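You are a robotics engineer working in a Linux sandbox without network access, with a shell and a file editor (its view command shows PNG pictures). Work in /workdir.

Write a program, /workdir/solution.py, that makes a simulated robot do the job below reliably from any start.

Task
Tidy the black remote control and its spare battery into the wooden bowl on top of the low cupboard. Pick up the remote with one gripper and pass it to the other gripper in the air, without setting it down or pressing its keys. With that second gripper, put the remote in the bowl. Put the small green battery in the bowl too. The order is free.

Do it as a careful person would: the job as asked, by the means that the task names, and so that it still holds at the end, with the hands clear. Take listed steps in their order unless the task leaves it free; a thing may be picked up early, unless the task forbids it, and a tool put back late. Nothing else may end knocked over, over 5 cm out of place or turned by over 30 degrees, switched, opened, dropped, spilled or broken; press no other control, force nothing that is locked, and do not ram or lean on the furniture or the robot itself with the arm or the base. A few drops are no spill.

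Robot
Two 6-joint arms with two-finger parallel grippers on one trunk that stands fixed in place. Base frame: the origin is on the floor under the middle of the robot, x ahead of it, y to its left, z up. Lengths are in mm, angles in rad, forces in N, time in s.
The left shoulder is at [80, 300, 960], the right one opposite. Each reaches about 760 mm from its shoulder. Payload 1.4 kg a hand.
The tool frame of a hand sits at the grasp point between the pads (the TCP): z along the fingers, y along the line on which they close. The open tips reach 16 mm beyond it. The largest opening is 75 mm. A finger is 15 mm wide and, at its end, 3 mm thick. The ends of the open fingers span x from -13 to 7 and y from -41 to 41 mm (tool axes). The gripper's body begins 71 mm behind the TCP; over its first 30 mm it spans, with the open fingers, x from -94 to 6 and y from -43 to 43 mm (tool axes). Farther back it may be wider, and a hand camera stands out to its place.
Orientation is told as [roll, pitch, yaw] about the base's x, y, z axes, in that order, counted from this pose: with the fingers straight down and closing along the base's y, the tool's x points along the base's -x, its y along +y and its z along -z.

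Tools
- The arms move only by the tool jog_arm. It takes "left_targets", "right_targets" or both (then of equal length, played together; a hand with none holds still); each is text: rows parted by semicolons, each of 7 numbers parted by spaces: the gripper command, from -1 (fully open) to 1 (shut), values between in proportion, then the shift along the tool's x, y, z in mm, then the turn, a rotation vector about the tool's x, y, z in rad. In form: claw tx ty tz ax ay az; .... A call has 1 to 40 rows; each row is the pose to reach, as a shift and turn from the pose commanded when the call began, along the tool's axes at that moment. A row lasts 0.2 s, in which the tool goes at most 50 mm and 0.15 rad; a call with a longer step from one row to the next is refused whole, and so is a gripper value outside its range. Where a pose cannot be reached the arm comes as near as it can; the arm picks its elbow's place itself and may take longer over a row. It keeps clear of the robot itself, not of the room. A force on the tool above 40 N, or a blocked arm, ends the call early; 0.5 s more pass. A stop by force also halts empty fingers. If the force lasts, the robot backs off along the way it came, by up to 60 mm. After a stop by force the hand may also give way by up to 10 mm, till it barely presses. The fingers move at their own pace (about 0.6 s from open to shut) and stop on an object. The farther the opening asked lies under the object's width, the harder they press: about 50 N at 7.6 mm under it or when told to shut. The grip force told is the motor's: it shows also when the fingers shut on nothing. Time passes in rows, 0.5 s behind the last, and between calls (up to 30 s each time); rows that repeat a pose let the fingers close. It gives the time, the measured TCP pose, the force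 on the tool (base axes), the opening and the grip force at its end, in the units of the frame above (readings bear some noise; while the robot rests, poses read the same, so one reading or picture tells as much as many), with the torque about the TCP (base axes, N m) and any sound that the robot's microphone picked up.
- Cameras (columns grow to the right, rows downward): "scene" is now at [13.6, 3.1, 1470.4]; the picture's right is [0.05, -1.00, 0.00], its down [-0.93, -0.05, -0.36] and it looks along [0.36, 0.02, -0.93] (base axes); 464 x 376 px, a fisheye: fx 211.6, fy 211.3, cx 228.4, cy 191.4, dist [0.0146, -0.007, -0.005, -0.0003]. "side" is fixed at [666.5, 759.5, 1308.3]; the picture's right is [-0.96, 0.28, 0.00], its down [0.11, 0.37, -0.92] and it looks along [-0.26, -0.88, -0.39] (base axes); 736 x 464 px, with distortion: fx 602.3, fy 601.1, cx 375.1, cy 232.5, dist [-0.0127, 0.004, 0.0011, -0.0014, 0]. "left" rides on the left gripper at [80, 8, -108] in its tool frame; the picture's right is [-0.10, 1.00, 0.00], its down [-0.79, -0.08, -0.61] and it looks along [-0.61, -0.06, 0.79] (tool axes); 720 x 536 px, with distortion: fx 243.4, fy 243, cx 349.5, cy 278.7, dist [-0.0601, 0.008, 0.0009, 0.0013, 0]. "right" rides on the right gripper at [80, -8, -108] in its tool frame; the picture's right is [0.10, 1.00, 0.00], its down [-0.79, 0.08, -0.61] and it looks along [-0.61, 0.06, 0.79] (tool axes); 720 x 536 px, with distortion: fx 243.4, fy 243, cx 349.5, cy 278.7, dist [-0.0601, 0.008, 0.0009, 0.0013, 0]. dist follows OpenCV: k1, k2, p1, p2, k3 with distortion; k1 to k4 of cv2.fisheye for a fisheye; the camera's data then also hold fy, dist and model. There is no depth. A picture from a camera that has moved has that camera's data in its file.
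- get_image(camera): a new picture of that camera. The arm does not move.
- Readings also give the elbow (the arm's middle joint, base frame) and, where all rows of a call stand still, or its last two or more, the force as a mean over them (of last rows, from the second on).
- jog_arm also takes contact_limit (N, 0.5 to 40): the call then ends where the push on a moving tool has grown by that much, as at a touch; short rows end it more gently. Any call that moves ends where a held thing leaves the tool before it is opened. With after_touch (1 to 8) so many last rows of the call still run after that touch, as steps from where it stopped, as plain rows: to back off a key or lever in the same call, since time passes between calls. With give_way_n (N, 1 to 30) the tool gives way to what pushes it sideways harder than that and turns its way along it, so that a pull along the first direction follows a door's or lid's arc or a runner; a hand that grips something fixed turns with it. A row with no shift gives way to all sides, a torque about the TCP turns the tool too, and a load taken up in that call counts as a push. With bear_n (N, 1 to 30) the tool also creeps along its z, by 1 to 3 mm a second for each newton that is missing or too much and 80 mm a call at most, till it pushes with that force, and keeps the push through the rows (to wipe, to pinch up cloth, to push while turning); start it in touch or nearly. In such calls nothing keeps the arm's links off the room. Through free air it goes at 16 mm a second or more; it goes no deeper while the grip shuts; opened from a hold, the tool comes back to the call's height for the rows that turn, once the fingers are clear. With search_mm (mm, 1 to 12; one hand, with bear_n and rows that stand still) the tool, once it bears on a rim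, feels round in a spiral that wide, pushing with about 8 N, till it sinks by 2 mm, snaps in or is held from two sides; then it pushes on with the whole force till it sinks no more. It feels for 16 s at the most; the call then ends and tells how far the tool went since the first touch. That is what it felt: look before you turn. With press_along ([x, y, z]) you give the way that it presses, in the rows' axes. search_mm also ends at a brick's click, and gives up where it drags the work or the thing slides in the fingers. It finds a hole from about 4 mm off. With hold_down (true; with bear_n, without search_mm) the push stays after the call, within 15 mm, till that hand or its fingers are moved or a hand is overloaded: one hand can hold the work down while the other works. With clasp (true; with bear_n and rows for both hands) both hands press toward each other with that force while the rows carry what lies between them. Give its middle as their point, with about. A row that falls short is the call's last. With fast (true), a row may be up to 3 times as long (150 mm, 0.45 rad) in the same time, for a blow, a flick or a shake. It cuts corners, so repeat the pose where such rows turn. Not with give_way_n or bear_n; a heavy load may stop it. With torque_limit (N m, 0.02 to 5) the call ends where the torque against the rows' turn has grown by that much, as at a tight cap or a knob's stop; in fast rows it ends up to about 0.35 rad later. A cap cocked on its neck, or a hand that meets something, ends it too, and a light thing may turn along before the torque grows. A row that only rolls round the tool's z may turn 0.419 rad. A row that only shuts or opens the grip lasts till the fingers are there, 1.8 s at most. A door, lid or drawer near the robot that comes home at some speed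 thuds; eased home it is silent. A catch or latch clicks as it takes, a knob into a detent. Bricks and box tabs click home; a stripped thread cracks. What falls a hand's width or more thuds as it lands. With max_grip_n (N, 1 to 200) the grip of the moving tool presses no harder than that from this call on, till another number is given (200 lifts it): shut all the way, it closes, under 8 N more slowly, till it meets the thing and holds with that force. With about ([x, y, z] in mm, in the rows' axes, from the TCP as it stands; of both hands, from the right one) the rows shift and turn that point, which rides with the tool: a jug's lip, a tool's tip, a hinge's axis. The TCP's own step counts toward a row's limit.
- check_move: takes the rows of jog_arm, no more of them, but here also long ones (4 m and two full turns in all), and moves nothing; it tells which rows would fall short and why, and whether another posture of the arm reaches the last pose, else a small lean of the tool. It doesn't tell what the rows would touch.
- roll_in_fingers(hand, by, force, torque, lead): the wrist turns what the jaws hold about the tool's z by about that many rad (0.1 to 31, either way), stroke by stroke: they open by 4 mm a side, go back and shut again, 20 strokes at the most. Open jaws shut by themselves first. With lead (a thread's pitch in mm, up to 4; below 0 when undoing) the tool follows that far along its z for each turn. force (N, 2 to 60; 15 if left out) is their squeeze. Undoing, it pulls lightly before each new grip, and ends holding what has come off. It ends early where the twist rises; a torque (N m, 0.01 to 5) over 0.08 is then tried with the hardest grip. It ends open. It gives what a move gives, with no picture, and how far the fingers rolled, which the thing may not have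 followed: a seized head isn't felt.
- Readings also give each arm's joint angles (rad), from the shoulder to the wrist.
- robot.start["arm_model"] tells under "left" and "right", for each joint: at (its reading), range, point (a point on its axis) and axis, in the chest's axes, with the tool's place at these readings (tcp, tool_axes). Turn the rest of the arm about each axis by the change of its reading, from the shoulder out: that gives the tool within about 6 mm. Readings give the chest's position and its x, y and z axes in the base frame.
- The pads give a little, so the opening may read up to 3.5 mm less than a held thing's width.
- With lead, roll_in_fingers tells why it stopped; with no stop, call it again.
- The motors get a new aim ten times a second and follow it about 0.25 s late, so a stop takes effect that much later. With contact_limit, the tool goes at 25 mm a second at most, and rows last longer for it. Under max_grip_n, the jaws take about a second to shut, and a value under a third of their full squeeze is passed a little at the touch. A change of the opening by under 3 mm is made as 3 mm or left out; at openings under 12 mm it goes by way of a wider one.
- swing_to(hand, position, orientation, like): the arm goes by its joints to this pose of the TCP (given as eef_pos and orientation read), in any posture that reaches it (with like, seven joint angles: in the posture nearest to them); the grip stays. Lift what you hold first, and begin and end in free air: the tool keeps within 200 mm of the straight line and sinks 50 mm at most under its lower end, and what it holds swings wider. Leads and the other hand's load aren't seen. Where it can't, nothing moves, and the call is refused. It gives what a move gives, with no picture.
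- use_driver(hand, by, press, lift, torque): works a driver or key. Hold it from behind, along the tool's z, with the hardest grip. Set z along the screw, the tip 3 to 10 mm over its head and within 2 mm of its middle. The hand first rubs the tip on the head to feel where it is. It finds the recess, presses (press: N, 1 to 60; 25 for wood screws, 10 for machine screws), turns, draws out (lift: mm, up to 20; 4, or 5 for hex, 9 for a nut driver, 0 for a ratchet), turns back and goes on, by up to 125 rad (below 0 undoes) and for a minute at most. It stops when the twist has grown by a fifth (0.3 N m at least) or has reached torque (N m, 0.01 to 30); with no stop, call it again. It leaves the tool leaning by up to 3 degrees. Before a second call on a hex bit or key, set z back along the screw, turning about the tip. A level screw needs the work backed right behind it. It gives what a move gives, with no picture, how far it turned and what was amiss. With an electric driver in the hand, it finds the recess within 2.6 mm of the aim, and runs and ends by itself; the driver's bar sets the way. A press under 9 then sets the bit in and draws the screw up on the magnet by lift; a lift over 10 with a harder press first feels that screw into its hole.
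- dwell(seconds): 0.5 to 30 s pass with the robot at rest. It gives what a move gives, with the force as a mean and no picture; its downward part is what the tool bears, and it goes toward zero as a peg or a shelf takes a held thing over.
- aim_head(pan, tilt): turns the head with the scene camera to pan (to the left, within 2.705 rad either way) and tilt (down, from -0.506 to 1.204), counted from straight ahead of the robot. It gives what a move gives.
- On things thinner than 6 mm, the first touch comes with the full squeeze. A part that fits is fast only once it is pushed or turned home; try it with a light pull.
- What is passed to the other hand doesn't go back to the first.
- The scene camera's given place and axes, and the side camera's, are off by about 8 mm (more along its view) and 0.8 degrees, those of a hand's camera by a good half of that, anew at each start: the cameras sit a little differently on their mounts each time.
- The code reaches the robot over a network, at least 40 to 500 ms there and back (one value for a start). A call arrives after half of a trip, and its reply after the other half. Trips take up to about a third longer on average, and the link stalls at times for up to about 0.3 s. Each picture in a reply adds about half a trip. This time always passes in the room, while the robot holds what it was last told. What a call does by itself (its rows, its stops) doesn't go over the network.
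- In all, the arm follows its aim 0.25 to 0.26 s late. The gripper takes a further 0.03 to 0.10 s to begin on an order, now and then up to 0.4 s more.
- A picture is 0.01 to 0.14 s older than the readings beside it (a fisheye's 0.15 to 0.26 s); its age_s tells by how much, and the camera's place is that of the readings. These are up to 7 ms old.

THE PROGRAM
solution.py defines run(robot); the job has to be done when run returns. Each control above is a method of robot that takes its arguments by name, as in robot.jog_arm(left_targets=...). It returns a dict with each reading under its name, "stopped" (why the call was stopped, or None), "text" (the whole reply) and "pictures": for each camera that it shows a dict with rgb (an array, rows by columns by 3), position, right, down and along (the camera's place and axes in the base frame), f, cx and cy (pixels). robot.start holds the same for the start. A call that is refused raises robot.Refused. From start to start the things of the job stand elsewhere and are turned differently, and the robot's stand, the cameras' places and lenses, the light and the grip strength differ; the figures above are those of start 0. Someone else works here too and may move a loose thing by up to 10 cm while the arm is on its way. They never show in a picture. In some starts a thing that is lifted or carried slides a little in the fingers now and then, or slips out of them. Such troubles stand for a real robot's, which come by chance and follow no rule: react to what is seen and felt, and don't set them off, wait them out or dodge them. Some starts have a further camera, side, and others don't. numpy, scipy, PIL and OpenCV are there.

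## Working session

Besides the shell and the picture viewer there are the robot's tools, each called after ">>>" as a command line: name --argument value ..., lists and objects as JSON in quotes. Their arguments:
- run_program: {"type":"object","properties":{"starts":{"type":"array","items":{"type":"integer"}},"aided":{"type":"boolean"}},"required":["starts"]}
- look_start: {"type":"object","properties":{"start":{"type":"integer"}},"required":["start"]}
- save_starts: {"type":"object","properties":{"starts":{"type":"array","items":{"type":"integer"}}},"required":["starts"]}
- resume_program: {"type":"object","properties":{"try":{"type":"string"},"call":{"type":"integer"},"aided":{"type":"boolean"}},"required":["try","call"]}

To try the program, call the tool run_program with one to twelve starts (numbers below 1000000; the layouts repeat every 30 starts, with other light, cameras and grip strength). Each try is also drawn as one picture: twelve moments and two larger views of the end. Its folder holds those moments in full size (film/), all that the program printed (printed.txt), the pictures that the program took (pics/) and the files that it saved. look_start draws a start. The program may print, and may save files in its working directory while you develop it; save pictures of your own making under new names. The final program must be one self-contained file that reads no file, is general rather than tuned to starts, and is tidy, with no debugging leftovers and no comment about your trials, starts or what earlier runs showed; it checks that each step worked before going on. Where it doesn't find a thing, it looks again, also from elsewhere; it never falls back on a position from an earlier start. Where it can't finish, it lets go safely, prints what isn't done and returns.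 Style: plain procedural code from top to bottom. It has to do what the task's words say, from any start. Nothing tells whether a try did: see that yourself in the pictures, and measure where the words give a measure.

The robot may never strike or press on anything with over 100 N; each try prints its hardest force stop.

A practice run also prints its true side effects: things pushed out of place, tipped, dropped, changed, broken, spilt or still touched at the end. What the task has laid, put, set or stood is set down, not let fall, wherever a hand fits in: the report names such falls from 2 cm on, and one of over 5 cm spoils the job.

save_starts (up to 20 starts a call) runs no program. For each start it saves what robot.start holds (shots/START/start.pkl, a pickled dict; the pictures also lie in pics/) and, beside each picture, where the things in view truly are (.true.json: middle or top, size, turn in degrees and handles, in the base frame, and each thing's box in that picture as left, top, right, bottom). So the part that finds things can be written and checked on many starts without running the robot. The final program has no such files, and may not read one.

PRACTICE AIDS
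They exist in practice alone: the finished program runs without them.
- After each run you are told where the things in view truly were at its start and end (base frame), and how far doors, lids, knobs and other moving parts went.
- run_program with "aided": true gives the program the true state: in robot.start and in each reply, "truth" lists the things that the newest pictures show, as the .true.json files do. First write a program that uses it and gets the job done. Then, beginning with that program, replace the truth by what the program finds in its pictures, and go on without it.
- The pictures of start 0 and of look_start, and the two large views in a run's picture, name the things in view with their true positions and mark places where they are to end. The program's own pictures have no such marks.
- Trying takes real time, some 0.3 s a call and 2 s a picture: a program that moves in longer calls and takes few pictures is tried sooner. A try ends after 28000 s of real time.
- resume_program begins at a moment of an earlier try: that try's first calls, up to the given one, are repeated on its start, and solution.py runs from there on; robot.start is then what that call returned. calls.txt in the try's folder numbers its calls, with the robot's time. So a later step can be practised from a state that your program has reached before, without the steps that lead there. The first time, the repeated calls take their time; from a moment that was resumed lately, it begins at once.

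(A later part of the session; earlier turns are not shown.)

```bash
cd /workdir; cat src/5_task.py; cat dev/wrap.py; cat build.sh
```

```text
# ---------------------------------------------------------------- the steps

def holder(rig, name):
    return next((hand for hand in HANDS if rig.held[hand] == name), None)


def gap_fits(rig, hand, name):
    return abs(read_gap(rig, hand) - WIDTH[name]) < 6


def check_grip(rig, hand):
    if not gap_fits(rig, hand, rig.held[hand]):
        raise Setback(f"the {hand} hand has lost the {rig.held[hand]}")


def lift(rig, hand, rise):
    here = read_tool(rig, hand)
    move(rig, hand, *(raised(hand, here, height) for height in np.linspace(0, rise, int(rise / 18) + 2)[1:]))


def survey(rig, *needed):
    """Find things with the head camera, the hands out of its way; failing that, from elsewhere."""
    if all(name in rig.seen for name in needed):
        return
    for hand in HANDS:
        park(rig, hand)
    wanted = [name for name in REST_Z if not holder(rig, name) and name not in rig.done]
    for pan, tilt in ((0.05, 0.97), (-0.3, 0.85), (0.35, 1.15)):
        rig.now = rig.robot.aim_head(pan=pan, tilt=tilt)
        rig.now = rig.robot.dwell(seconds=0.5)
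        note_things(rig, look(rig, "scene"), wanted, by_hand=False)
        if all(name in rig.seen for name in needed):
            return
    for hand, y in (("right", -260), ("right", -80), ("left", 100), ("left", 380)):
        if not rig.held[hand]:
            travel(rig, hand, raised(hand, pose_of([380, y, 1010], attitude()), 0))
            note_things(rig, look(rig, hand), wanted, by_hand=True)
            park(rig, hand)
        if all(name in rig.seen for name in needed):
            return
    raise Setback("cannot find the " + " and the ".join(name for name in needed if name not in rig.seen))


def note_things(rig, view, names, by_hand):
    for name in names:
        pose = None if name in rig.seen else locate(view, name, by_hand=by_hand)
        if pose is not None:
            rig.seen[name] = pose


def follow(rig, hand, name):
    """Measure a resting thing anew with the hand's camera. Tells whether it is about where it was."""
    before = rig.seen.pop(name)
    view = look(rig, hand)
    if rig.held[hand]:
        hide(view, placed(read_tool(rig, hand) @ rig.in_hand[hand], CORNERS[rig.held[hand]]), 8)
    pose = locate(view, name, before, by_hand=True)
    if pose is None:
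        raise Setback(f"the {name} is not where it was")
    rig.seen[name] = pose
    distance, angle = apart(pose, before)
    return distance < 40 and angle < 20 * DEG


def pick(rig, hand, name):
    """Hover over a lying thing, aim twice, grip it and lift it. Gives up early if it lies elsewhere."""
    set_opening(rig, hand, OPEN)
    for distance in (HOVER_FAR, HOVER_NEAR):
        grip = plan_grip(rig, hand, name)[1]
        if grip is None:
            return
        travel(rig, hand, hover(rig.seen[name] @ grip, distance))
        if not follow(rig, hand, name):
            return
    tool = rig.seen.pop(name) @ grip
    set_opening(rig, hand, opening_for(name, grip))
    slide(rig, hand, shifted(tool, [0, 0, 4]), step=12)
    slide(rig, hand, shifted(tool, [0, 0, -PRESS]), step=6)
    set_opening(rig, hand, 0)
    if not gap_fits(rig, hand, name):
        raise Setback(f"the {hand} hand missed the {name}")
    rig.held[hand], rig.in_hand[hand] = name, squared_up(grip)
    slide(rig, hand, hover(read_tool(rig, hand), 50))
    check_grip(rig, hand)


def let_go(rig, hand, rise):
    set_opening(rig, hand, read_gap(rig, hand) + RELEASE + 2)
    rig.held[hand] = None
    lift(rig, hand, rise)


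def set_down(rig, hand):
    tool = plan_set_down(rig, hand)
    travel(rig, hand, hover(tool, HOVER_NEAR))
    check_grip(rig, hand)
    slide(rig, hand, shifted(tool, [0, 0, -2]), step=10)
    let_go(rig, hand, 60)


def draw_nearer(rig, hand, name):
    """Look closely at a thing that seems out of reach; if it is, draw it in with the shut fingers."""
    place = rig.seen[name][:3, 3]
    out = outward(hand, place)
    set_opening(rig, hand, OPEN)
    travel(rig, hand, raised(hand, pose_of(place - 60 * out, attitude(bearing(hand, place), 35 * DEG)), 130))
    follow(rig, hand, name)
    if plan_grip(rig, hand, name)[1] is not None:
        return
    set_opening(rig, hand, 0)
    for aimed in (False, True):
        tool = plan_hook(rig, hand, name)
        if tool is None:
            raise Setback(f"the {name} is out of reach")
        travel(rig, hand, shifted(tool, [0, 0, HOVER_NEAR]))
        if not aimed and not follow(rig, hand, name):
            return
    del rig.seen[name]
    slide(rig, hand, tool, step=8)
    slide(rig, hand, shifted(tool, -90 * out), step=5)
    slide(rig, hand, shifted(read_tool(rig, hand), 8 * out))
    lift(rig, hand, 60)


def gauge_remote(rig, hand):
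    """Measure how the remote sits in the hand that holds it."""
    tool = read_tool(rig, hand)
    pose, found = measure(look(rig, hand), "remote", tool @ rig.in_hand[hand], (10, 2, 6, 2, 10, 2),
                          shifts(range(-16, 17, 4), (-2, 0, 2), (-4, 0, 4), (-2, 0, 2), range(-20, 21, 4)))
    if found > 0.5:
        rig.in_hand[hand] = inverse(tool) @ pose


def pass_remote(rig):
    """Pass the remote from the first hand to the second, in the air."""
    giver, taker = rig.giver, other(rig.giver)
    gauge_remote(rig, giver)
    travel(rig, giver, plan_meeting(rig) @ inverse(rig.in_hand[giver]))
    check_grip(rig, giver)
    remote = read_tool(rig, giver) @ rig.in_hand[giver]
    grip = taking_grip(rig, remote)
    set_opening(rig, taker, OPEN)
    travel(rig, taker, hover(remote @ grip, HOVER_FAR))
    for distance in (HOVER_NEAR, 0):
        remote, found = measure(look(rig, taker), "remote", remote, (15, 15, 12, 4, 6, 6),
                                shifts(range(-20, 21, 5), range(-21, 22, 3), (-12, 0, 12), (-6, -3, 0, 3, 6)))
        if found < 0.5:
            raise Setback("the second hand does not see the remote")
        slide(rig, taker, hover(remote @ grip, distance), step=10)
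    set_opening(rig, taker, 0)
    if not gap_fits(rig, taker, "remote"):
        raise Setback("the second hand missed the remote")
    rig.held[taker], rig.in_hand[taker], rig.passed = "remote", inverse(read_tool(rig, taker)) @ remote, True
    rig.held[giver] = None
    set_opening(rig, giver, OPEN)
    slide(rig, giver, hover(read_tool(rig, giver), 60))
    check_grip(rig, taker)
    park(rig, giver)


def lies_in_bowl(rig, view, name):
    """Whether enough of the thing's colour shows inside the bowl."""
    middle = rig.seen["bowl"][:3, 3]
    flat = top_view(view, middle[2] + IN_BOWL_Z[name] + HEIGHT[name] / 2, 2.0)
    inside = np.linalg.norm(flat.places[..., :2] - middle[:2], axis=-1) < (75 if name == "battery" else 100)
    share = np.sum(getattr(flat, name) & inside) * flat.cell ** 2 / (LENGTH[name] * WIDTH[name])
    return share > (0.2 if name == "battery" else 0.45)


def lay_in_bowl(rig, hand, name):
    """Carry what the hand holds over the bowl, aim, lower it and let go. Gives up early if the bowl stands elsewhere."""
    if name == "remote":
        gauge_remote(rig, hand)
    tool = plan_in_bowl(rig, hand, name)[0]
    if tool is None:
        raise Setback("the bowl is out of reach")
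    travel(rig, hand, lifted_clear(rig, hand, tool, REST_Z["bowl"] + 25))
    check_grip(rig, hand)
    before = rig.seen["bowl"]
    if not follow(rig, hand, "bowl"):
        return
    tool = rig.seen["bowl"] @ inverse(before) @ tool
    depth = read_tool(rig, hand)[2, 3] - tool[2, 3]
    move(rig, hand, *(raised(hand, tool, height) for height in np.linspace(depth, 0, int(depth / 12) + 2)))
    check_grip(rig, hand)
    let_go(rig, hand, depth + 20)
    set_opening(rig, hand, OPEN)
    if lies_in_bowl(rig, look(rig, hand), name):
        rig.done.add(name)


def fetch(rig, hand, name):
    park(rig, other(hand))
    if plan_grip(rig, hand, name)[1] is None:
        draw_nearer(rig, hand, name)
    else:
        pick(rig, hand, name)


def battery_step(rig):
    hand = holder(rig, "battery")
    survey(rig, "bowl", *([] if hand else ["battery"]))
    if hand is None:
        place = rig.seen["battery"][:3, 3]
        fetch(rig, min(HANDS, key=lambda hand: (plan_grip(rig, hand, "battery")[0] + 5 * (hand == rig.giver),
                                                np.linalg.norm(place - SHOULDER[hand]))), "battery")
    elif hand == rig.giver and plan_in_bowl(rig, hand, "battery")[1] > 13:
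        set_down(rig, hand)
    else:
        lay_in_bowl(rig, hand, "battery")


def remote_step(rig):
    hand = holder(rig, "remote")
    survey(rig, "bowl", *([] if hand else ["remote"]))
    if hand is None:
        fetch(rig, other(rig.giver) if rig.passed else rig.giver, "remote")
    elif hand == rig.giver:
        pass_remote(rig)
    else:
        lay_in_bowl(rig, hand, "remote")


def recover(rig):
    """Bring the hands up into free air, the empty ones open, and forget what may have moved."""
    for hand in HANDS:
        if rig.held[hand] and not gap_fits(rig, hand, rig.held[hand]):
            rig.held[hand] = None
    for hand in sorted(HANDS, key=lambda hand: bool(rig.held[hand])):
        if not rig.held[hand] and rig.opening[hand] == 0:
            set_opening(rig, hand, read_gap(rig, hand) + RELEASE)
        if read_tool(rig, hand)[2, 3] < REST_Z["bowl"] + 30:
            lift(rig, hand, REST_Z["bowl"] + 40 - read_tool(rig, hand)[2, 3])
    for name in LENGTH:
        rig.seen.pop(name, None)


def start_up(robot):
    rig = SimpleNamespace(robot=robot, now=robot.start, adrift=set(HANDS), opening=dict.fromkeys(HANDS, OPEN),
                          held=dict.fromkeys(HANDS), in_hand={}, seen={}, done=set(), giver="right", passed=False,
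                          command={}, mount={}, mount_quality=dict.fromkeys(HANDS, -1.0))
    for hand in HANDS:
        rig.command[hand] = read_tool(rig, hand)
        calibrate(rig, hand, robot.start["pictures"][hand])
    for hand in HANDS:
        lift(rig, hand, 110)
    return rig


def run(robot):
    rig = start_up(robot)
    for name, step in (("battery", battery_step), ("remote", remote_step)):
        setbacks = 0
        for _ in range(24):
            try:
                step(rig)
            except (Setback, robot.Refused) as trouble:
                print(f"Setback with the {name}: {trouble}")
                setbacks += 1
                recover(rig)
            if name in rig.done or setbacks == 5:
                break
    for hand in HANDS:
        park(rig, hand)
    for name in LENGTH:
        print(f"The {name} is in the bowl." if name in rig.done else f"Not done: the {name} is not in the bowl.")


# ======================= development wrapper
import pickle, traceback, copy
np.set_printoptions(precision=1, suppress=True, linewidth=200)
_LOG = []
_NAMES = {'remote control': 'remote', 'rechargeable battery': 'battery', 'wooden salad bowl': 'bowl'}
_S = SimpleNamespace(n=0, truth={}, rig=None, t=0, out=[])
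def _say(*a):
    _S.out.append(' '.join(str(x) for x in ('#%d' % _S.n, '%.0fs' % _S.t) + a))
def _note(r):
    for t in r.get('truth') or []:
        if t['name'] in _NAMES: _S.truth[_NAMES[t['name']]] = dict(t, n=_S.n)
        elif 'key' in t['name']: _S.truth[t['name']] = dict(t, n=_S.n)
    if 'time_s' in r: _S.t = r['time_s']
class _Rob:
    def __init__(s, r): s.r = r; s.start = r.start; s.Refused = r.Refused; _note(r.start)
    def __getattr__(s, name):
        def call(**kw):
            try: r = getattr(s.r, name)(**kw)
            except s.r.Refused as e:
                _S.n += 1; _say('REFUSED', name, str(e)[:200]); raise
            _S.n += 1; _note(r)
            rr = {k: v for k, v in r.items() if k not in ('pictures', 'truth')}
            _LOG.append(('call', _S.n, name, kw, rr))
            if r.get('stopped'): _say('STOPPED', r['stopped'])
            for line in r.get('text', '').splitlines():
                if any(w in line.lower() for w in ('short', 'sound', 'thud', 'click', 'itself', 'heard', 'note')): _say('TEXT', line[:300])
            return r
        return call
def _f(T): 
    y, p, r = Rotation.from_matrix(T[:3, :3]).as_euler('ZYX', degrees=True)
    return '(%.0f %.0f %.0f y%.0f p%.1f r%.1f)' % (*T[:3, 3], y, p, r)
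def _t(name):
    t = _S.truth.get(name)
    return '' if not t else 'true%s %s y%s t%s' % ('' if t['n'] == _S.n else '@%d' % t['n'], [round(v) for v in t['centre']], None if t.get('yaw') is None else round(t['yaw'] + 90), t.get('tilt'))
def _state(rig): return copy.deepcopy({k: v for k, v in vars(rig).items() if k not in ('robot', 'now')} | {'now': {k: v for k, v in rig.now.items() if k not in ('pictures', 'truth', 'text')}})
def _wrap(name, after=None, before=None):
    f = globals()[name]
    def g(*a, **k):
        if before: before(*a, **k)
        r = f(*a, **k)
        if after: after(r, *a, **k)
        return r
    globals()[name] = g
def _looked(v, rig, camera):
    v.n = _S.n
    _LOG.append(('look', _S.n, camera, {k: x if k != 'rgb' else cv2.imencode('.png', x)[1] for k, x in v.picture.items()}, v.pose, _state(rig), copy.deepcopy(_S.truth)))
def _measured(r, view, name, guess, spread, trials):
    _LOG.append(('measure', view.n, name, guess, r[0], r[1], np.packbits(view.hidden > 0.5)))
    _say('  measure', name, _f(r[0]), 'found %.2f' % r[1], _t(name))
def _moved(r, rig, hand, *tools, **k):
    T = read_tool(rig, hand)
    _say('    move', hand, _f(pose_of(T[:3, 3], T[:3, :3] @ attitude())), 'err', T[:3, 3] - tools[-1][:3, 3], '%.1fdeg' % (apart(T, tools[-1])[1] / DEG), 'F', np.array(rig.now[hand + '_wrist_force']), 'gap', read_gap(rig, hand))
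_wrap('look', _looked); _wrap('measure', _measured); _wrap('move', _moved)
_wrap('set_opening', lambda r, rig, hand, o: _say('    open', hand, round(o), 'gap', read_gap(rig, hand), 'force', rig.now[hand + '_grasp_force'], 'z %.0f' % read_tool(rig, hand)[2, 3]))
_wrap('lies_in_bowl', lambda r, rig, v, name: _say('  in_bowl', name, r, _t(name)))
_wrap('calibrate', lambda r, rig, hand, p: _say('  calibrate', hand, '%.2f' % rig.mount_quality[hand], rig.mount[hand][:3, 3]))
for _n in _STEPS if '_STEPS' in globals() else ('pick', 'set_down', 'draw_nearer', 'pass_remote', 'lay_in_bowl', 'recover', 'let_go'):
    if _n in globals(): _wrap(_n, before=lambda rig, *a, _n=_n, **k: _say(_n.upper(), *[x for x in a if isinstance(x, str)]))
_print = print
def print(*a): _say('PRINT', *a); _print(*a)
_run = run
def run(robot):
    try: _run(_Rob(robot))
    except Exception: _say('CRASH', traceback.format_exc()); _print('CRASH', traceback.format_exc()[-600:])
    finally:
        pickle.dump(_LOG, open('log.pkl', 'wb')); open('trace.txt', 'w').write('\n'.join(_S.out) + '\n')
#!/bin/bash
cd /workdir
python - "$1" <<'P'
import glob,sys
parts=[open(f).read().strip('\n') for f in sorted(glob.glob('src/[0-9]_*.py'))]
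s='\n\n\n'.join(parts)+'\n'
if sys.argv[1]=='dev': s+=open('dev/wrap.py').read()
open('solution.py','w').write(s); compile(s,'solution.py','exec'); print(len(s.splitlines()),'lines')
P
```

>>> run_program --starts '[10,9,2,26,27,29]' --aided true

```text
start 10: the program ran to its end; ended at 163 s after 91 calls; force stops 0; side effects: none; picture: runs/011_start10/film.png
truly, at the start (base frame, mm): remote control middle [658.0, -201.0, 809.0], turned 2.0 degrees; wooden salad bowl middle [588.0, 142.0, 855.0], turned 29.0 degrees; rechargeable battery middle [667.0, -55.0, 807.0], turned 8.0 degrees; left games cupboard drawer middle [543.0, 375.0, 671.0], slid to 0.0 (shut 0.0, open 300.0); remote control volume down key middle [659.0, -237.0, 820.0], slid to -0.0 (shut 0.0, open 2.0); remote control volume up key middle [658.0, -203.0, 820.0], slid to -0.0 (shut 0.0, open 2.0); remote control channel key middle [657.0, -169.0, 820.0], slid to -0.0 (shut 0.0, open 2.0); slate coaster middle [683.0, 376.0, 809.0], turned -93.0 degrees; slate coaster middle [682.0, 379.0, 803.0], turned -90.0 degrees; remote control power key middle [656.0, -135.0, 820.0], slid to -0.0 (shut 0.0, open 2.0); right games cupboard drawer middle [543.0, -75.0, 671.0], slid to 0.0 (shut 0.0, open 300.0); film disc middle [735.0, 488.0, 801.0], turned -180.0 degrees
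truly, at the end (base frame, mm): remote control middle [585.0, 140.0, 882.0], turned 110.0 degrees; wooden salad bowl middle [588.0, 142.0, 855.0], turned 29.0 degrees; rechargeable battery middle [590.0, 175.0, 823.0], turned 125.0 degrees; remote control power key middle [524.0, 119.0, 901.0], slid to -0.0 (shut 0.0, open 2.0); remote control channel key middle [556.0, 130.0, 897.0], slid to -0.0 (shut 0.0, open 2.0); remote control volume up key middle [588.0, 141.0, 893.0], slid to -0.0 (shut 0.0, open 2.0); left games cupboard drawer middle [543.0, 375.0, 671.0], slid to 0.0 (shut 0.0, open 300.0); remote control volume down key middle [620.0, 153.0, 888.0], slid to -0.0 (shut 0.0, open 2.0); slate coaster middle [683.0, 376.0, 809.0], turned -93.0 degrees; slate coaster middle [682.0, 379.0, 803.0], turned -90.0 degrees
truly, parts that move: left games cupboard drawer slides from 0 (shut) to 300 (open) mm: 0 at the start, 0 to 0 on the way, 0 at the end; remote control volume down key slides from 0 (shut) to 2 (open) mm: -0 at the start, -0 to -0 on the way, -0 at the end; remote control volume up key slides from 0 (shut) to 2 (open) mm: -0 at the start, -0 to -0 on the way, -0 at the end; remote control channel key slides from 0 (shut) to 2 (open) mm: -0 at the start, -0 to -0 on the way, -0 at the end; remote control power key slides from 0 (shut) to 2 (open) mm: -0 at the start, -0 to -0 on the way, -0 at the end; right games cupboard drawer slides from 0 (shut) to 300 (open) mm: 0 at the start, 0 to 0 on the way, 0 at the end; lounge blind slat 29 turns from -75 (shut) to 75 (open) degrees: -22 at the start, -22 to -22 on the way, -22 at the end; lounge blind slat 28 turns from -75 (shut) to 75 (open) degrees: -22 at the start, -22 to -22 on the way, -22 at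 the end
The remote is in the bowl.
The battery is in the bowl.

start 9: the program ran to its end; ended at 135 s after 79 calls; force stops 0; side effects: none; picture: runs/011_start9/film.png
truly, at the start (base frame, mm): remote control middle [456.0, -235.0, 809.0], turned -6.0 degrees; wooden salad bowl middle [624.0, 179.0, 855.0], turned -71.0 degrees; rechargeable battery middle [643.0, -87.0, 807.0], turned 157.0 degrees; remote control volume down key middle [452.0, -271.0, 820.0], slid to -0.0 (shut 0.0, open 2.0); remote control volume up key middle [456.0, -237.0, 820.0], slid to -0.0 (shut 0.0, open 2.0); remote control channel key middle [459.0, -203.0, 820.0], slid to -0.0 (shut 0.0, open 2.0); remote control power key middle [463.0, -169.0, 820.0], slid to -0.0 (shut 0.0, open 2.0); left games cupboard drawer middle [543.0, 375.0, 671.0], slid to 0.0 (shut 0.0, open 300.0); slate coaster middle [683.0, 414.0, 809.0], turned -93.0 degrees; right games cupboard drawer middle [543.0, -75.0, 671.0], slid to 0.0 (shut 0.0, open 300.0); film disc middle [735.0, 527.0, 801.0], turned -180.0 degrees
truly, at the end (base frame, mm): remote control middle [621.0, 184.0, 882.0], turned 70.0 degrees; wooden salad bowl middle [624.0, 179.0, 855.0], turned -71.0 degrees; rechargeable battery middle [598.0, 177.0, 815.0], turned 22.0 degrees; remote control power key middle [560.0, 201.0, 903.0], slid to -0.0 (shut 0.0, open 2.0); remote control channel key middle [592.0, 191.0, 898.0], slid to -0.0 (shut 0.0, open 2.0); left games cupboard drawer middle [543.0, 375.0, 671.0], slid to 0.0 (shut 0.0, open 300.0); remote control volume up key middle [624.0, 180.0, 893.0], slid to -0.0 (shut 0.0, open 2.0); slate coaster middle [683.0, 414.0, 809.0], turned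 -93.0 degrees; slate coaster middle [682.0, 417.0, 803.0], turned -90.0 degrees; remote control volume down key middle [656.0, 170.0, 887.0], slid to -0.0 (shut 0.0, open 2.0)
truly, parts that move: remote control volume down key slides from 0 (shut) to 2 (open) mm: -0 at the start, -0 to -0 on the way, -0 at the end; remote control volume up key slides from 0 (shut) to 2 (open) mm: -0 at the start, -0 to -0 on the way, -0 at the end; remote control channel key slides from 0 (shut) to 2 (open) mm: -0 at the start, -0 to -0 on the way, -0 at the end; remote control power key slides from 0 (shut) to 2 (open) mm: -0 at the start, -0 to -0 on the way, -0 at the end; left games cupboard drawer slides from 0 (shut) to 300 (open) mm: 0 at the start, 0 to 0 on the way, 0 at the end; right games cupboard drawer slides from 0 (shut) to 300 (open) mm: 0 at the start, 0 to 0 on the way, 0 at the end; lounge blind slat 29 turns from -75 (shut) to 75 (open) degrees: -22 at the start, -22 to -22 on the way, -22 at the end; lounge blind slat 28 turns from -75 (shut) to 75 (open) degrees: -22 at the start, -22 to -22 on the way, -22 at the end
The remote is in the bowl.
The battery is in the bowl.

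start 2: the program ran to its end; ended at 155 s after 96 calls; force stops 0; side effects: none; picture: runs/011_start2/film.png
truly, at the start (base frame, mm): remote control middle [439.0, -270.0, 809.0], turned 14.0 degrees; wooden salad bowl middle [541.0, 81.0, 855.0], turned 81.0 degrees; rechargeable battery middle [547.0, -159.0, 807.0], turned 138.0 degrees; remote control volume up key middle [439.0, -272.0, 820.0], slid to -0.0 (shut 0.0, open 2.0); remote control volume down key middle [447.0, -305.0, 820.0], slid to -0.0 (shut 0.0, open 2.0); remote control channel key middle [432.0, -239.0, 820.0], slid to -0.0 (shut 0.0, open 2.0); remote control power key middle [424.0, -206.0, 820.0], slid to -0.0 (shut 0.0, open 2.0); slate coaster middle [583.0, 279.0, 809.0], turned -93.0 degrees; slate coaster middle [582.0, 282.0, 803.0], turned -90.0 degrees; left games cupboard drawer middle [443.0, 275.0, 671.0], slid to 0.0 (shut 0.0, open 300.0); right games cupboard drawer middle [443.0, -175.0, 671.0], slid to 0.0 (shut 0.0, open 300.0); film disc middle [635.0, 391.0, 801.0], turned -180.0 degrees
truly, at the end (base frame, mm): remote control middle [536.0, 84.0, 883.0], turned -118.0 degrees; wooden salad bowl middle [541.0, 81.0, 855.0], turned 80.0 degrees; rechargeable battery middle [560.0, 87.0, 815.0], turned -16.0 degrees; slate coaster middle [583.0, 279.0, 809.0], turned -93.0 degrees; slate coaster middle [582.0, 282.0, 803.0], turned -90.0 degrees; left games cupboard drawer middle [443.0, 275.0, 671.0], slid to 0.0 (shut 0.0, open 300.0); remote control volume down key middle [507.0, 100.0, 901.0], slid to -0.0 (shut 0.0, open 2.0); film disc middle [635.0, 391.0, 801.0], turned -180.0 degrees; remote control volume up key middle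 [536.0, 84.0, 894.0], slid to -0.0 (shut 0.0, open 2.0); right games cupboard drawer middle [443.0, -175.0, 671.0], slid to 0.0 (shut 0.0, open 300.0); remote control channel key middle [566.0, 68.0, 888.0], slid to -0.0 (shut 0.0, open 2.0)
truly, parts that move: remote control volume up key slides from 0 (shut) to 2 (open) mm: -0 at the start, -0 to -0 on the way, -0 at the end; remote control volume down key slides from 0 (shut) to 2 (open) mm: -0 at the start, -0 to -0 on the way, -0 at the end; remote control channel key slides from 0 (shut) to 2 (open) mm: -0 at the start, -0 to -0 on the way, -0 at the end; remote control power key slides from 0 (shut) to 2 (open) mm: -0 at the start, -0 to -0 on the way, -0 at the end; left games cupboard drawer slides from 0 (shut) to 300 (open) mm: 0 at the start, 0 to 0 on the way, 0 at the end; right games cupboard drawer slides from 0 (shut) to 300 (open) mm: 0 at the start, 0 to 0 on the way, 0 at the end; lounge blind slat 29 turns from -75 (shut) to 75 (open) degrees: -22 at the start, -22 to -22 on the way, -22 at the end; lounge blind slat 28 turns from -75 (shut) to 75 (open) degrees: -22 at the start, -22 to -22 on the way, -22 at the end
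Setback with the remote: stopped in row 1 (right hand): the held thing left the tool; the commanded pose is now the measured one
The remote is in the bowl.
The battery is in the bowl.

start 26: the program ran to its end; ended at 109 s after 59 calls; force stops 0; side effects: none; picture: runs/011_start26/film.png
truly, at the start (base frame, mm): remote control middle [558.0, -141.0, 809.0], turned 74.0 degrees; wooden salad bowl middle [619.0, 191.0, 855.0], turned -89.0 degrees; rechargeable battery middle [606.0, 13.0, 807.0], turned 133.0 degrees; remote control power key middle [494.0, -123.0, 820.0], slid to -0.0 (shut 0.0, open 2.0); remote control channel key middle [527.0, -132.0, 820.0], slid to -0.0 (shut 0.0, open 2.0); left games cupboard drawer middle [493.0, 325.0, 671.0], slid to 0.0 (shut 0.0, open 300.0); remote control volume up key middle [560.0, -142.0, 820.0], slid to -0.0 (shut 0.0, open 2.0); remote control volume down key middle [593.0, -151.0, 820.0], slid to -0.0 (shut 0.0, open 2.0); right games cupboard drawer middle [493.0, -125.0, 671.0], slid to 0.0 (shut 0.0, open 300.0); slate coaster middle [672.0, 398.0, 809.0], turned -93.0 degrees; film disc middle [724.0, 511.0, 801.0], turned -180.0 degrees
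truly, at the end (base frame, mm): remote control middle [615.0, 193.0, 882.0], turned -89.0 degrees; wooden salad bowl middle [619.0, 191.0, 855.0], turned -89.0 degrees; rechargeable battery middle [612.0, 176.0, 815.0], turned 173.0 degrees; remote control volume down key middle [581.0, 191.0, 898.0], slid to -0.0 (shut 0.0, open 2.0); left games cupboard drawer middle [493.0, 325.0, 671.0], slid to 0.0 (shut 0.0, open 300.0); remote control volume up key middle [614.0, 192.0, 893.0], slid to -0.0 (shut 0.0, open 2.0); slate coaster middle [672.0, 398.0, 809.0], turned -93.0 degrees; slate coaster middle [671.0, 401.0, 803.0], turned -90.0 degrees; remote control channel key middle [648.0, 193.0, 888.0], slid to -0.0 (shut 0.0, open 2.0); remote control power key middle [682.0, 194.0, 883.0], slid to -0.0 (shut 0.0, open 2.0)
truly, parts that move: remote control power key slides from 0 (shut) to 2 (open) mm: -0 at the start, -0 to -0 on the way, -0 at the end; remote control channel key slides from 0 (shut) to 2 (open) mm: -0 at the start, -0 to -0 on the way, -0 at the end; left games cupboard drawer slides from 0 (shut) to 300 (open) mm: 0 at the start, 0 to 0 on the way, 0 at the end; remote control volume up key slides from 0 (shut) to 2 (open) mm: -0 at the start, -0 to -0 on the way, -0 at the end; remote control volume down key slides from 0 (shut) to 2 (open) mm: -0 at the start, -0 to -0 on the way, -0 at the end; right games cupboard drawer slides from 0 (shut) to 300 (open) mm: 0 at the start, 0 to 0 on the way, 0 at the end; lounge blind slat 29 turns from -75 (shut) to 75 (open) degrees: -22 at the start, -22 to -22 on the way, -22 at the end; lounge blind slat 28 turns from -75 (shut) to 75 (open) degrees: -22 at the start, -22 to -22 on the way, -22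 at the end
The remote is in the bowl.
The battery is in the bowl.

start 27: the program ran to its end; ended at 125 s after 58 calls; force stops 0; side effects: none; picture: runs/011_start27/film.png
truly, at the start (base frame, mm): remote control middle [496.0, -197.0, 809.0], turned 7.0 degrees; wooden salad bowl middle [621.0, 179.0, 855.0], turned 84.0 degrees; rechargeable battery middle [509.0, -64.0, 807.0], turned 62.0 degrees; remote control volume down key middle [500.0, -233.0, 820.0], slid to -0.0 (shut 0.0, open 2.0); remote control volume up key middle [496.0, -199.0, 820.0], slid to -0.0 (shut 0.0, open 2.0); remote control channel key middle [492.0, -165.0, 820.0], slid to -0.0 (shut 0.0, open 2.0); remote control power key middle [488.0, -131.0, 820.0], slid to -0.0 (shut 0.0, open 2.0); left games cupboard drawer middle [543.0, 375.0, 671.0], slid to 0.0 (shut 0.0, open 300.0); slate coaster middle [683.0, 375.0, 809.0], turned -93.0 degrees; slate coaster middle [682.0, 378.0, 803.0], turned -90.0 degrees; right games cupboard drawer middle [543.0, -75.0, 671.0], slid to 0.0 (shut 0.0, open 300.0)
truly, at the end (base frame, mm): remote control middle [616.0, 178.0, 883.0], turned 92.0 degrees; wooden salad bowl middle [621.0, 179.0, 855.0], turned 84.0 degrees; rechargeable battery middle [599.0, 183.0, 815.0], turned 135.0 degrees; remote control power key middle [554.0, 176.0, 906.0], slid to -0.0 (shut 0.0, open 2.0); remote control channel key middle [587.0, 177.0, 900.0], slid to -0.0 (shut 0.0, open 2.0); remote control volume up key middle [620.0, 178.0, 893.0], slid to -0.0 (shut 0.0, open 2.0); left games cupboard drawer middle [543.0, 375.0, 671.0], slid to 0.0 (shut 0.0, open 300.0); slate coaster middle [683.0, 375.0, 809.0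], turned -93.0 degrees; slate coaster middle [682.0, 378.0, 803.0], turned -90.0 degrees; remote control volume down key middle [654.0, 179.0, 887.0], slid to -0.0 (shut 0.0, open 2.0)
truly, parts that move: remote control volume down key slides from 0 (shut) to 2 (open) mm: -0 at the start, -0 to -0 on the way, -0 at the end; remote control volume up key slides from 0 (shut) to 2 (open) mm: -0 at the start, -0 to -0 on the way, -0 at the end; remote control channel key slides from 0 (shut) to 2 (open) mm: -0 at the start, -0 to -0 on the way, -0 at the end; remote control power key slides from 0 (shut) to 2 (open) mm: -0 at the start, -0 to -0 on the way, -0 at the end; left games cupboard drawer slides from 0 (shut) to 300 (open) mm: 0 at the start, 0 to 0 on the way, 0 at the end; right games cupboard drawer slides from 0 (shut) to 300 (open) mm: 0 at the start, 0 to 0 on the way, 0 at the end; lounge blind slat 29 turns from -75 (shut) to 75 (open) degrees: -22 at the start, -22 to -22 on the way, -22 at the end; lounge blind slat 28 turns from -75 (shut) to 75 (open) degrees: -22 at the start, -22 to -22 on the way, -22 at the end
The remote is in the bowl.
The battery is in the bowl.

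start 29: the program ran to its end; ended at 94 s after 58 calls; force stops 0; side effects: none; picture: runs/011_start29/film.png
truly, at the start (base frame, mm): remote control middle [558.0, -198.0, 809.0], turned -78.0 degrees; wooden salad bowl middle [440.0, 269.0, 855.0], turned 179.0 degrees; rechargeable battery middle [598.0, -86.0, 807.0], turned 176.0 degrees; remote control volume down key middle [523.0, -205.0, 820.0], slid to -0.0 (shut 0.0, open 2.0); remote control volume up key middle [556.0, -198.0, 820.0], slid to -0.0 (shut 0.0, open 2.0); remote control channel key middle [589.0, -192.0, 820.0], slid to -0.0 (shut 0.0, open 2.0); left games cupboard drawer middle [493.0, 375.0, 671.0], slid to 0.0 (shut 0.0, open 300.0); remote control power key middle [623.0, -185.0, 820.0], slid to -0.0 (shut 0.0, open 2.0); right games cupboard drawer middle [493.0, -75.0, 671.0], slid to 0.0 (shut 0.0, open 300.0); slate coaster middle [682.0, 448.0, 809.0], turned -93.0 degrees; slate coaster middle [681.0, 451.0, 803.0], turned -90.0 degrees; film disc middle [734.0, 561.0, 801.0], turned -180.0 degrees
truly, at the end (base frame, mm): remote control middle [437.0, 267.0, 882.0], turned 118.0 degrees; wooden salad bowl middle [440.0, 269.0, 855.0], turned 179.0 degrees; rechargeable battery middle [419.0, 269.0, 815.0], turned 25.0 degrees; remote control power key middle [380.0, 238.0, 901.0], slid to -0.0 (shut 0.0, open 2.0); remote control channel key middle [410.0, 253.0, 897.0], slid to -0.0 (shut 0.0, open 2.0); remote control volume up key middle [440.0, 269.0, 892.0], slid to -0.0 (shut 0.0, open 2.0); remote control volume down key middle [470.0, 285.0, 888.0], slid to -0.0 (shut 0.0, open 2.0); left games cupboard drawer middle [493.0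, 375.0, 671.0], slid to 0.0 (shut 0.0, open 300.0); slate coaster middle [682.0, 448.0, 809.0], turned -93.0 degrees; slate coaster middle [681.0, 451.0, 803.0], turned -90.0 degrees
truly, parts that move: remote control volume down key slides from 0 (shut) to 2 (open) mm: -0 at the start, -0 to -0 on the way, -0 at the end; remote control volume up key slides from 0 (shut) to 2 (open) mm: -0 at the start, -0 to -0 on the way, -0 at the end; remote control channel key slides from 0 (shut) to 2 (open) mm: -0 at the start, -0 to -0 on the way, -0 at the end; left games cupboard drawer slides from 0 (shut) to 300 (open) mm: 0 at the start, 0 to 0 on the way, 0 at the end; remote control power key slides from 0 (shut) to 2 (open) mm: -0 at the start, -0 to -0 on the way, -0 at the end; right games cupboard drawer slides from 0 (shut) to 300 (open) mm: 0 at the start, 0 to 0 on the way, 0 at the end
The remote is in the bowl.
The battery is in the bowl.
```

```bash
cd /workdir; cut -c1-170 runs/011_start2/trace.txt | grep -v '^$' | tail -90
```

```text
#22 33s     open right 30 gap 29.4 force 0.1 z 819
#23 34s     move right (430 -94 878 y-28 p-14.9 r-1.0) err [-1.  -0.9 -0.8] 0.1deg F [ 0.2 -0.5 -2.4] gap 29.6
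#24 38s     move right (309 -400 991 y-20 p-7.5 r-0.4) err [-0.9  0.3  1.1] 0.6deg F [3.6 0.1 2.4] gap 29.6
#27 40s   measure battery (423 -100 807 y154 p-0.0 r-0.0) found 1.00 true [425, -100, 807] y155 t88
#27 40s PICK left battery
#28 41s     open left 75 gap 75.0 force 0.1 z 990
#29 47s     move left (404 -92 892 y-26 p-24.8 r-0.1) err [-0.1 -0.1 -2.6] 0.2deg F [ 6.2 -8.7  1.3] gap 75.0
#30 47s   measure battery (434 -84 800 y155 p-0.0 r-0.0) found 1.00 true [425, -100, 807] y155 t88
#30 47s   measure battery (421 -103 807 y155 p-0.0 r-0.0) found 0.00 true [425, -100, 807] y155 t88
#31 49s     move left (422 -81 848 y-28 p-24.8 r6.5) err [-0.7  0.7  0. ] 0.1deg F [-4.2  3.6  1.2] gap 75.0
#32 49s   measure battery (438 -89 797 y155 p-0.0 r-0.0) found 1.00 true [425, -100, 807] y155 t88
#32 49s   measure battery (438 -89 797 y155 p-0.1 r-0.0) found 1.00 true [425, -100, 807] y155 t88
#33 51s     open left 37 gap 37.0 force 0.1 z 846
#34 52s     move left (435 -92 816 y-28 p-25.3 r6.4) err [ 0.5 -3.5  4. ] 0.5deg F [-1.6  1.2  1.4] gap 37.0
#35 54s     move left (436 -94 814 y-28 p-26.1 r6.1) err [ 1.3 -5.3 13.7] 1.3deg F [-1.9  0.1  6.4] gap 36.9
#36 55s     open left 0 gap 12.5 force 50.8 z 812
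#37 56s     move left (424 -96 858 y-28 p-26.5 r4.9) err [-0.6  0.  -3.3] 0.3deg F [ 0.8  0.2 -2.4] gap 12.5
#37 56s LAY_IN_BOWL left battery
#38 62s     move left (543 100 964 y-103 p-9.1 r15.0) err [-3.5  1.8 -6.2] 1.4deg F [ 5.7 -2.9  0.9] gap 12.5
#39 62s   measure bowl (544 90 908 y0 p2.5 r2.6) found 0.79 true [541, 81, 855] y171 t0
#39 62s   measure bowl (545 90 906 y0 p3.7 r2.7) found 0.94 true [541, 81, 855] y171 t0
#40 65s     move left (541 112 833 y-101 p-6.4 r5.9) err [-1.6 -0.9 -1.7] 0.4deg F [ 1.9 -1.4  1.4] gap 12.5
#40 65s LET_GO left
#41 66s     open left 30 gap 29.4 force 0.0 z 832
#42 68s     move left (541 113 982 y-102 p-8.0 r14.8) err [-0.2  0.6 -0.5] 0.1deg F [ 1.7 -0.8 -0.8] gap 29.4
#43 70s     open left 75 gap 75.0 force 0.0 z 986
#44 70s   in_bowl battery True true [564, 86, 815] y254 t119
#45 74s     move left (310 401 989 y20 p-8.2 r0.1) err [-0.5  0.6 -1. ] 0.4deg F [1.7 0.2 1.1] gap 75.0
#45 74s PICK right remote
#46 75s     open right 75 gap 75.0 force 0.0 z 990
#47 78s     move right (415 -173 893 y-77 p-33.7 r-0.2) err [1.5 1.9 0.5] 0.3deg F [-5.5 -4.3 -2.2] gap 75.0
#48 78s   measure remote (446 -280 806 y101 p2.3 r-2.6) found 1.00 true [439, -270, 809] y104 t0
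#48 78s   measure remote (446 -280 806 y101 p2.3 r-2.6) found 1.00 true [439, -270, 809] y104 t0
#49 80s     move right (430 -198 846 y-81 p-36.2 r3.1) err [ 0.6 -1.6 -0.7] 0.2deg F [0.3 0.2 1.1] gap 75.0
#50 80s   measure remote (446 -292 807 y101 p0.5 r-3.2) found 0.85 true [439, -270, 809] y104 t0
#50 80s   measure remote (443 -278 806 y101 p-0.5 r-3.8) found 0.91 true [439, -270, 809] y104 t0
#51 81s     open right 75 gap 75.0 force 0.1 z 846
#52 82s     move right (429 -206 820 y-81 p-33.9 r4.2) err [-0.1  0.1  1.7] 0.8deg F [3.  4.4 3.2] gap 74.9
#53 84s     move right (429 -206 818 y-82 p-33.7 r5.0) err [-0.2  0.3 12.3] 0.5deg F [-0.3  1.8 11.1] gap 74.7
#54 85s     open right 0 gap 47.5 force 51.5 z 818
#55 86s     move right (425 -191 864 y-82 p-33.5 r4.9) err [-0.1  0.8 -2.7] 0.5deg F [ 0.2 -0.8 -2.5] gap 48.3
#55 86s PASS_REMOTE
#56 86s   measure remote (443 -271 834 y99 p24.0 r-4.1) found 0.35 true [437, -257, 809] y103 t0
#57 89s STOPPED stopped in row 1 (right hand): the held thing left the tool; the commanded pose is now the measured one
#57 89s PRINT Setback with the remote: stopped in row 1 (right hand): the held thing left the tool; the commanded pose is now the measured one
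#57 89s RECOVER
#58 90s     open right 15 gap 15.0 force 0.0 z 870
#59 91s     move right (426 -192 952 y-82 p-33.6 r4.8) err [ 0.5 -0.3  1.5] 0.2deg F [-1.1 -0.9 -1.4] gap 15.0
#61 95s     move right (308 -399 990 y-20 p-8.2 r-0.2) err [-1.7  1.2  0.4] 0.3deg F [ 5.6 -1.   2.4] gap 15.0
#64 97s   measure remote (433 -256 808 y102 p-0.0 r0.0) found 0.99 true [437, -257, 809] y103 t0
#64 97s PICK right remote
#65 99s     open right 75 gap 75.0 force 0.1 z 990
#66 102s     move right (413 -160 892 y-77 p-33.9 r-0.1) err [0.4 1.9 0. ] 0.2deg F [-7.2 -6.  -1.5] gap 75.0
#67 102s   measure remote (444 -266 806 y100 p2.3 r-0.6) found 0.98 true [437, -257, 809] y103 t0
#67 102s   measure remote (444 -266 806 y100 p2.3 r-0.6) found 0.98 true [437, -257, 809] y103 t0
#68 103s     move right (428 -182 844 y-80 p-36.3 r0.7) err [-0.6 -0.1 -2.6] 0.1deg F [0.4 0.9 2.3] gap 75.0
#69 103s   measure remote (454 -333 805 y101 p-4.8 r-2.1) found 0.77 true [437, -257, 809] y103 t0
#69 103s   measure remote (441 -264 806 y100 p-0.3 r-3.3) found 0.92 true [437, -257, 809] y103 t0
#70 104s     open right 75 gap 75.0 force 0.1 z 844
#71 106s     move right (425 -192 820 y-81 p-33.8 r3.7) err [-1.8  0.9  2.4] 0.5deg F [3.7 4.6 1.1] gap 74.9
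#72 107s     move right (425 -192 819 y-81 p-34.1 r4.2) err [-1.9  0.8 12.7] 0.7deg F [-3.3  1.   8.8] gap 74.7
#73 108s     open right 0 gap 47.7 force 51.1 z 818
#74 110s     move right (424 -176 863 y-82 p-33.9 r4.6) err [-0.4  0.8 -3.3] 0.3deg F [ 0.1 -0.5 -4.1] gap 47.7
#74 110s PASS_REMOTE
#75 110s   measure remote (438 -250 850 y100 p-0.5 r-3.7) found 0.91 true [435, -244, 851] y102 t0
#77 122s     move right (427 -194 884 y95 p-33.2 r0.9) err [-1.6 -2.7 -5.4] 1.4deg F [-0.4  1.1  1.2] gap 47.5
#78 123s     open left 75 gap 75.0 force 0.1 z 989
#79 127s     move left (416 -48 951 y-86 p-26.5 r-0.6) err [-1.3 -2.4  2.1] 0.3deg F [-7.7  6.1 -3.6] gap 75.0
#80 127s   measure remote (426 -121 853 y-82 p-3.9 r-1.7) found 0.92 true [421, -127, 870] y-82 t6
#81 130s     move left (416 -58 890 y-81 p-29.1 r-1.8) err [-1.1 -2.1  2. ] 0.3deg F [-4.   2.7  0.5] gap 75.0
#82 130s   measure remote (427 -126 853 y-82 p-2.1 r-3.5) found 0.88 true [421, -127, 870] y-82 t6
#83 131s     move left (416 -70 852 y-80 p-26.8 r-4.4) err [-3.   0.4 -1.2] 0.5deg F [-4.7  4.   0.8] gap 75.0
#84 133s     open left 0 gap 47.5 force 50.7 z 852
#85 134s     open right 75 gap 75.0 force 0.2 z 883
#86 136s     move right (427 -210 939 y94 p-33.4 r1.3) err [-1.   0.1 -1.2] 0.2deg F [-4.8 -0.1 -2.5] gap 75.0
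#87 140s     move right (310 -401 989 y-20 p-8.1 r0.2) err [ 0.3 -0.7 -0.7] 0.2deg F [ 3.8 -1.4  0.9] gap 75.0
#87 140s LAY_IN_BOWL left remote
#88 140s   measure remote (424 -126 851 y-82 p0.4 r-3.4) found 0.93 true [417, -126, 866] y-82 t6
#89 145s     move left (489 120 958 y-28 p-19.2 r0.1) err [-2.6 -0.2 -8.4] 1.8deg F [ 6.4 -2.6  1.3] gap 47.5
#90 145s   measure bowl (541 90 901 y0 p2.7 r2.3) found 0.89 true [541, 81, 855] y171 t0
#90 145s   measure bowl (541 90 902 y0 p3.0 r2.4) found 0.89 true [541, 81, 855] y171 t0
#91 148s     move left (494 114 875 y-29 p-23.3 r0.3) err [ 4.5 -4.5 -0. ] 1.4deg F [ 5.5 -2.4  3. ] gap 47.5
#91 148s LET_GO left
#92 148s     open left 64 gap 64.4 force 0.0 z 875
#93 150s     move left (492 115 974 y-29 p-22.7 r0.0) err [-0.4  0.4 -3.5] 0.4deg F [-8.3  3.5 -4.6] gap 64.4
#94 151s     open left 75 gap 75.0 force 0.1 z 976
#95 151s   in_bowl remote True true [536, 84, 883] y-28 t11
#96 155s     move left (309 398 988 y20 p-7.4 r0.1) err [-0.8 -1.5 -1.8] 0.7deg F [6.3 2.1 2.5] gap 75.0
#96 155s PRINT The remote is in the bowl.
#96 155s PRINT The battery is in the bowl.
```

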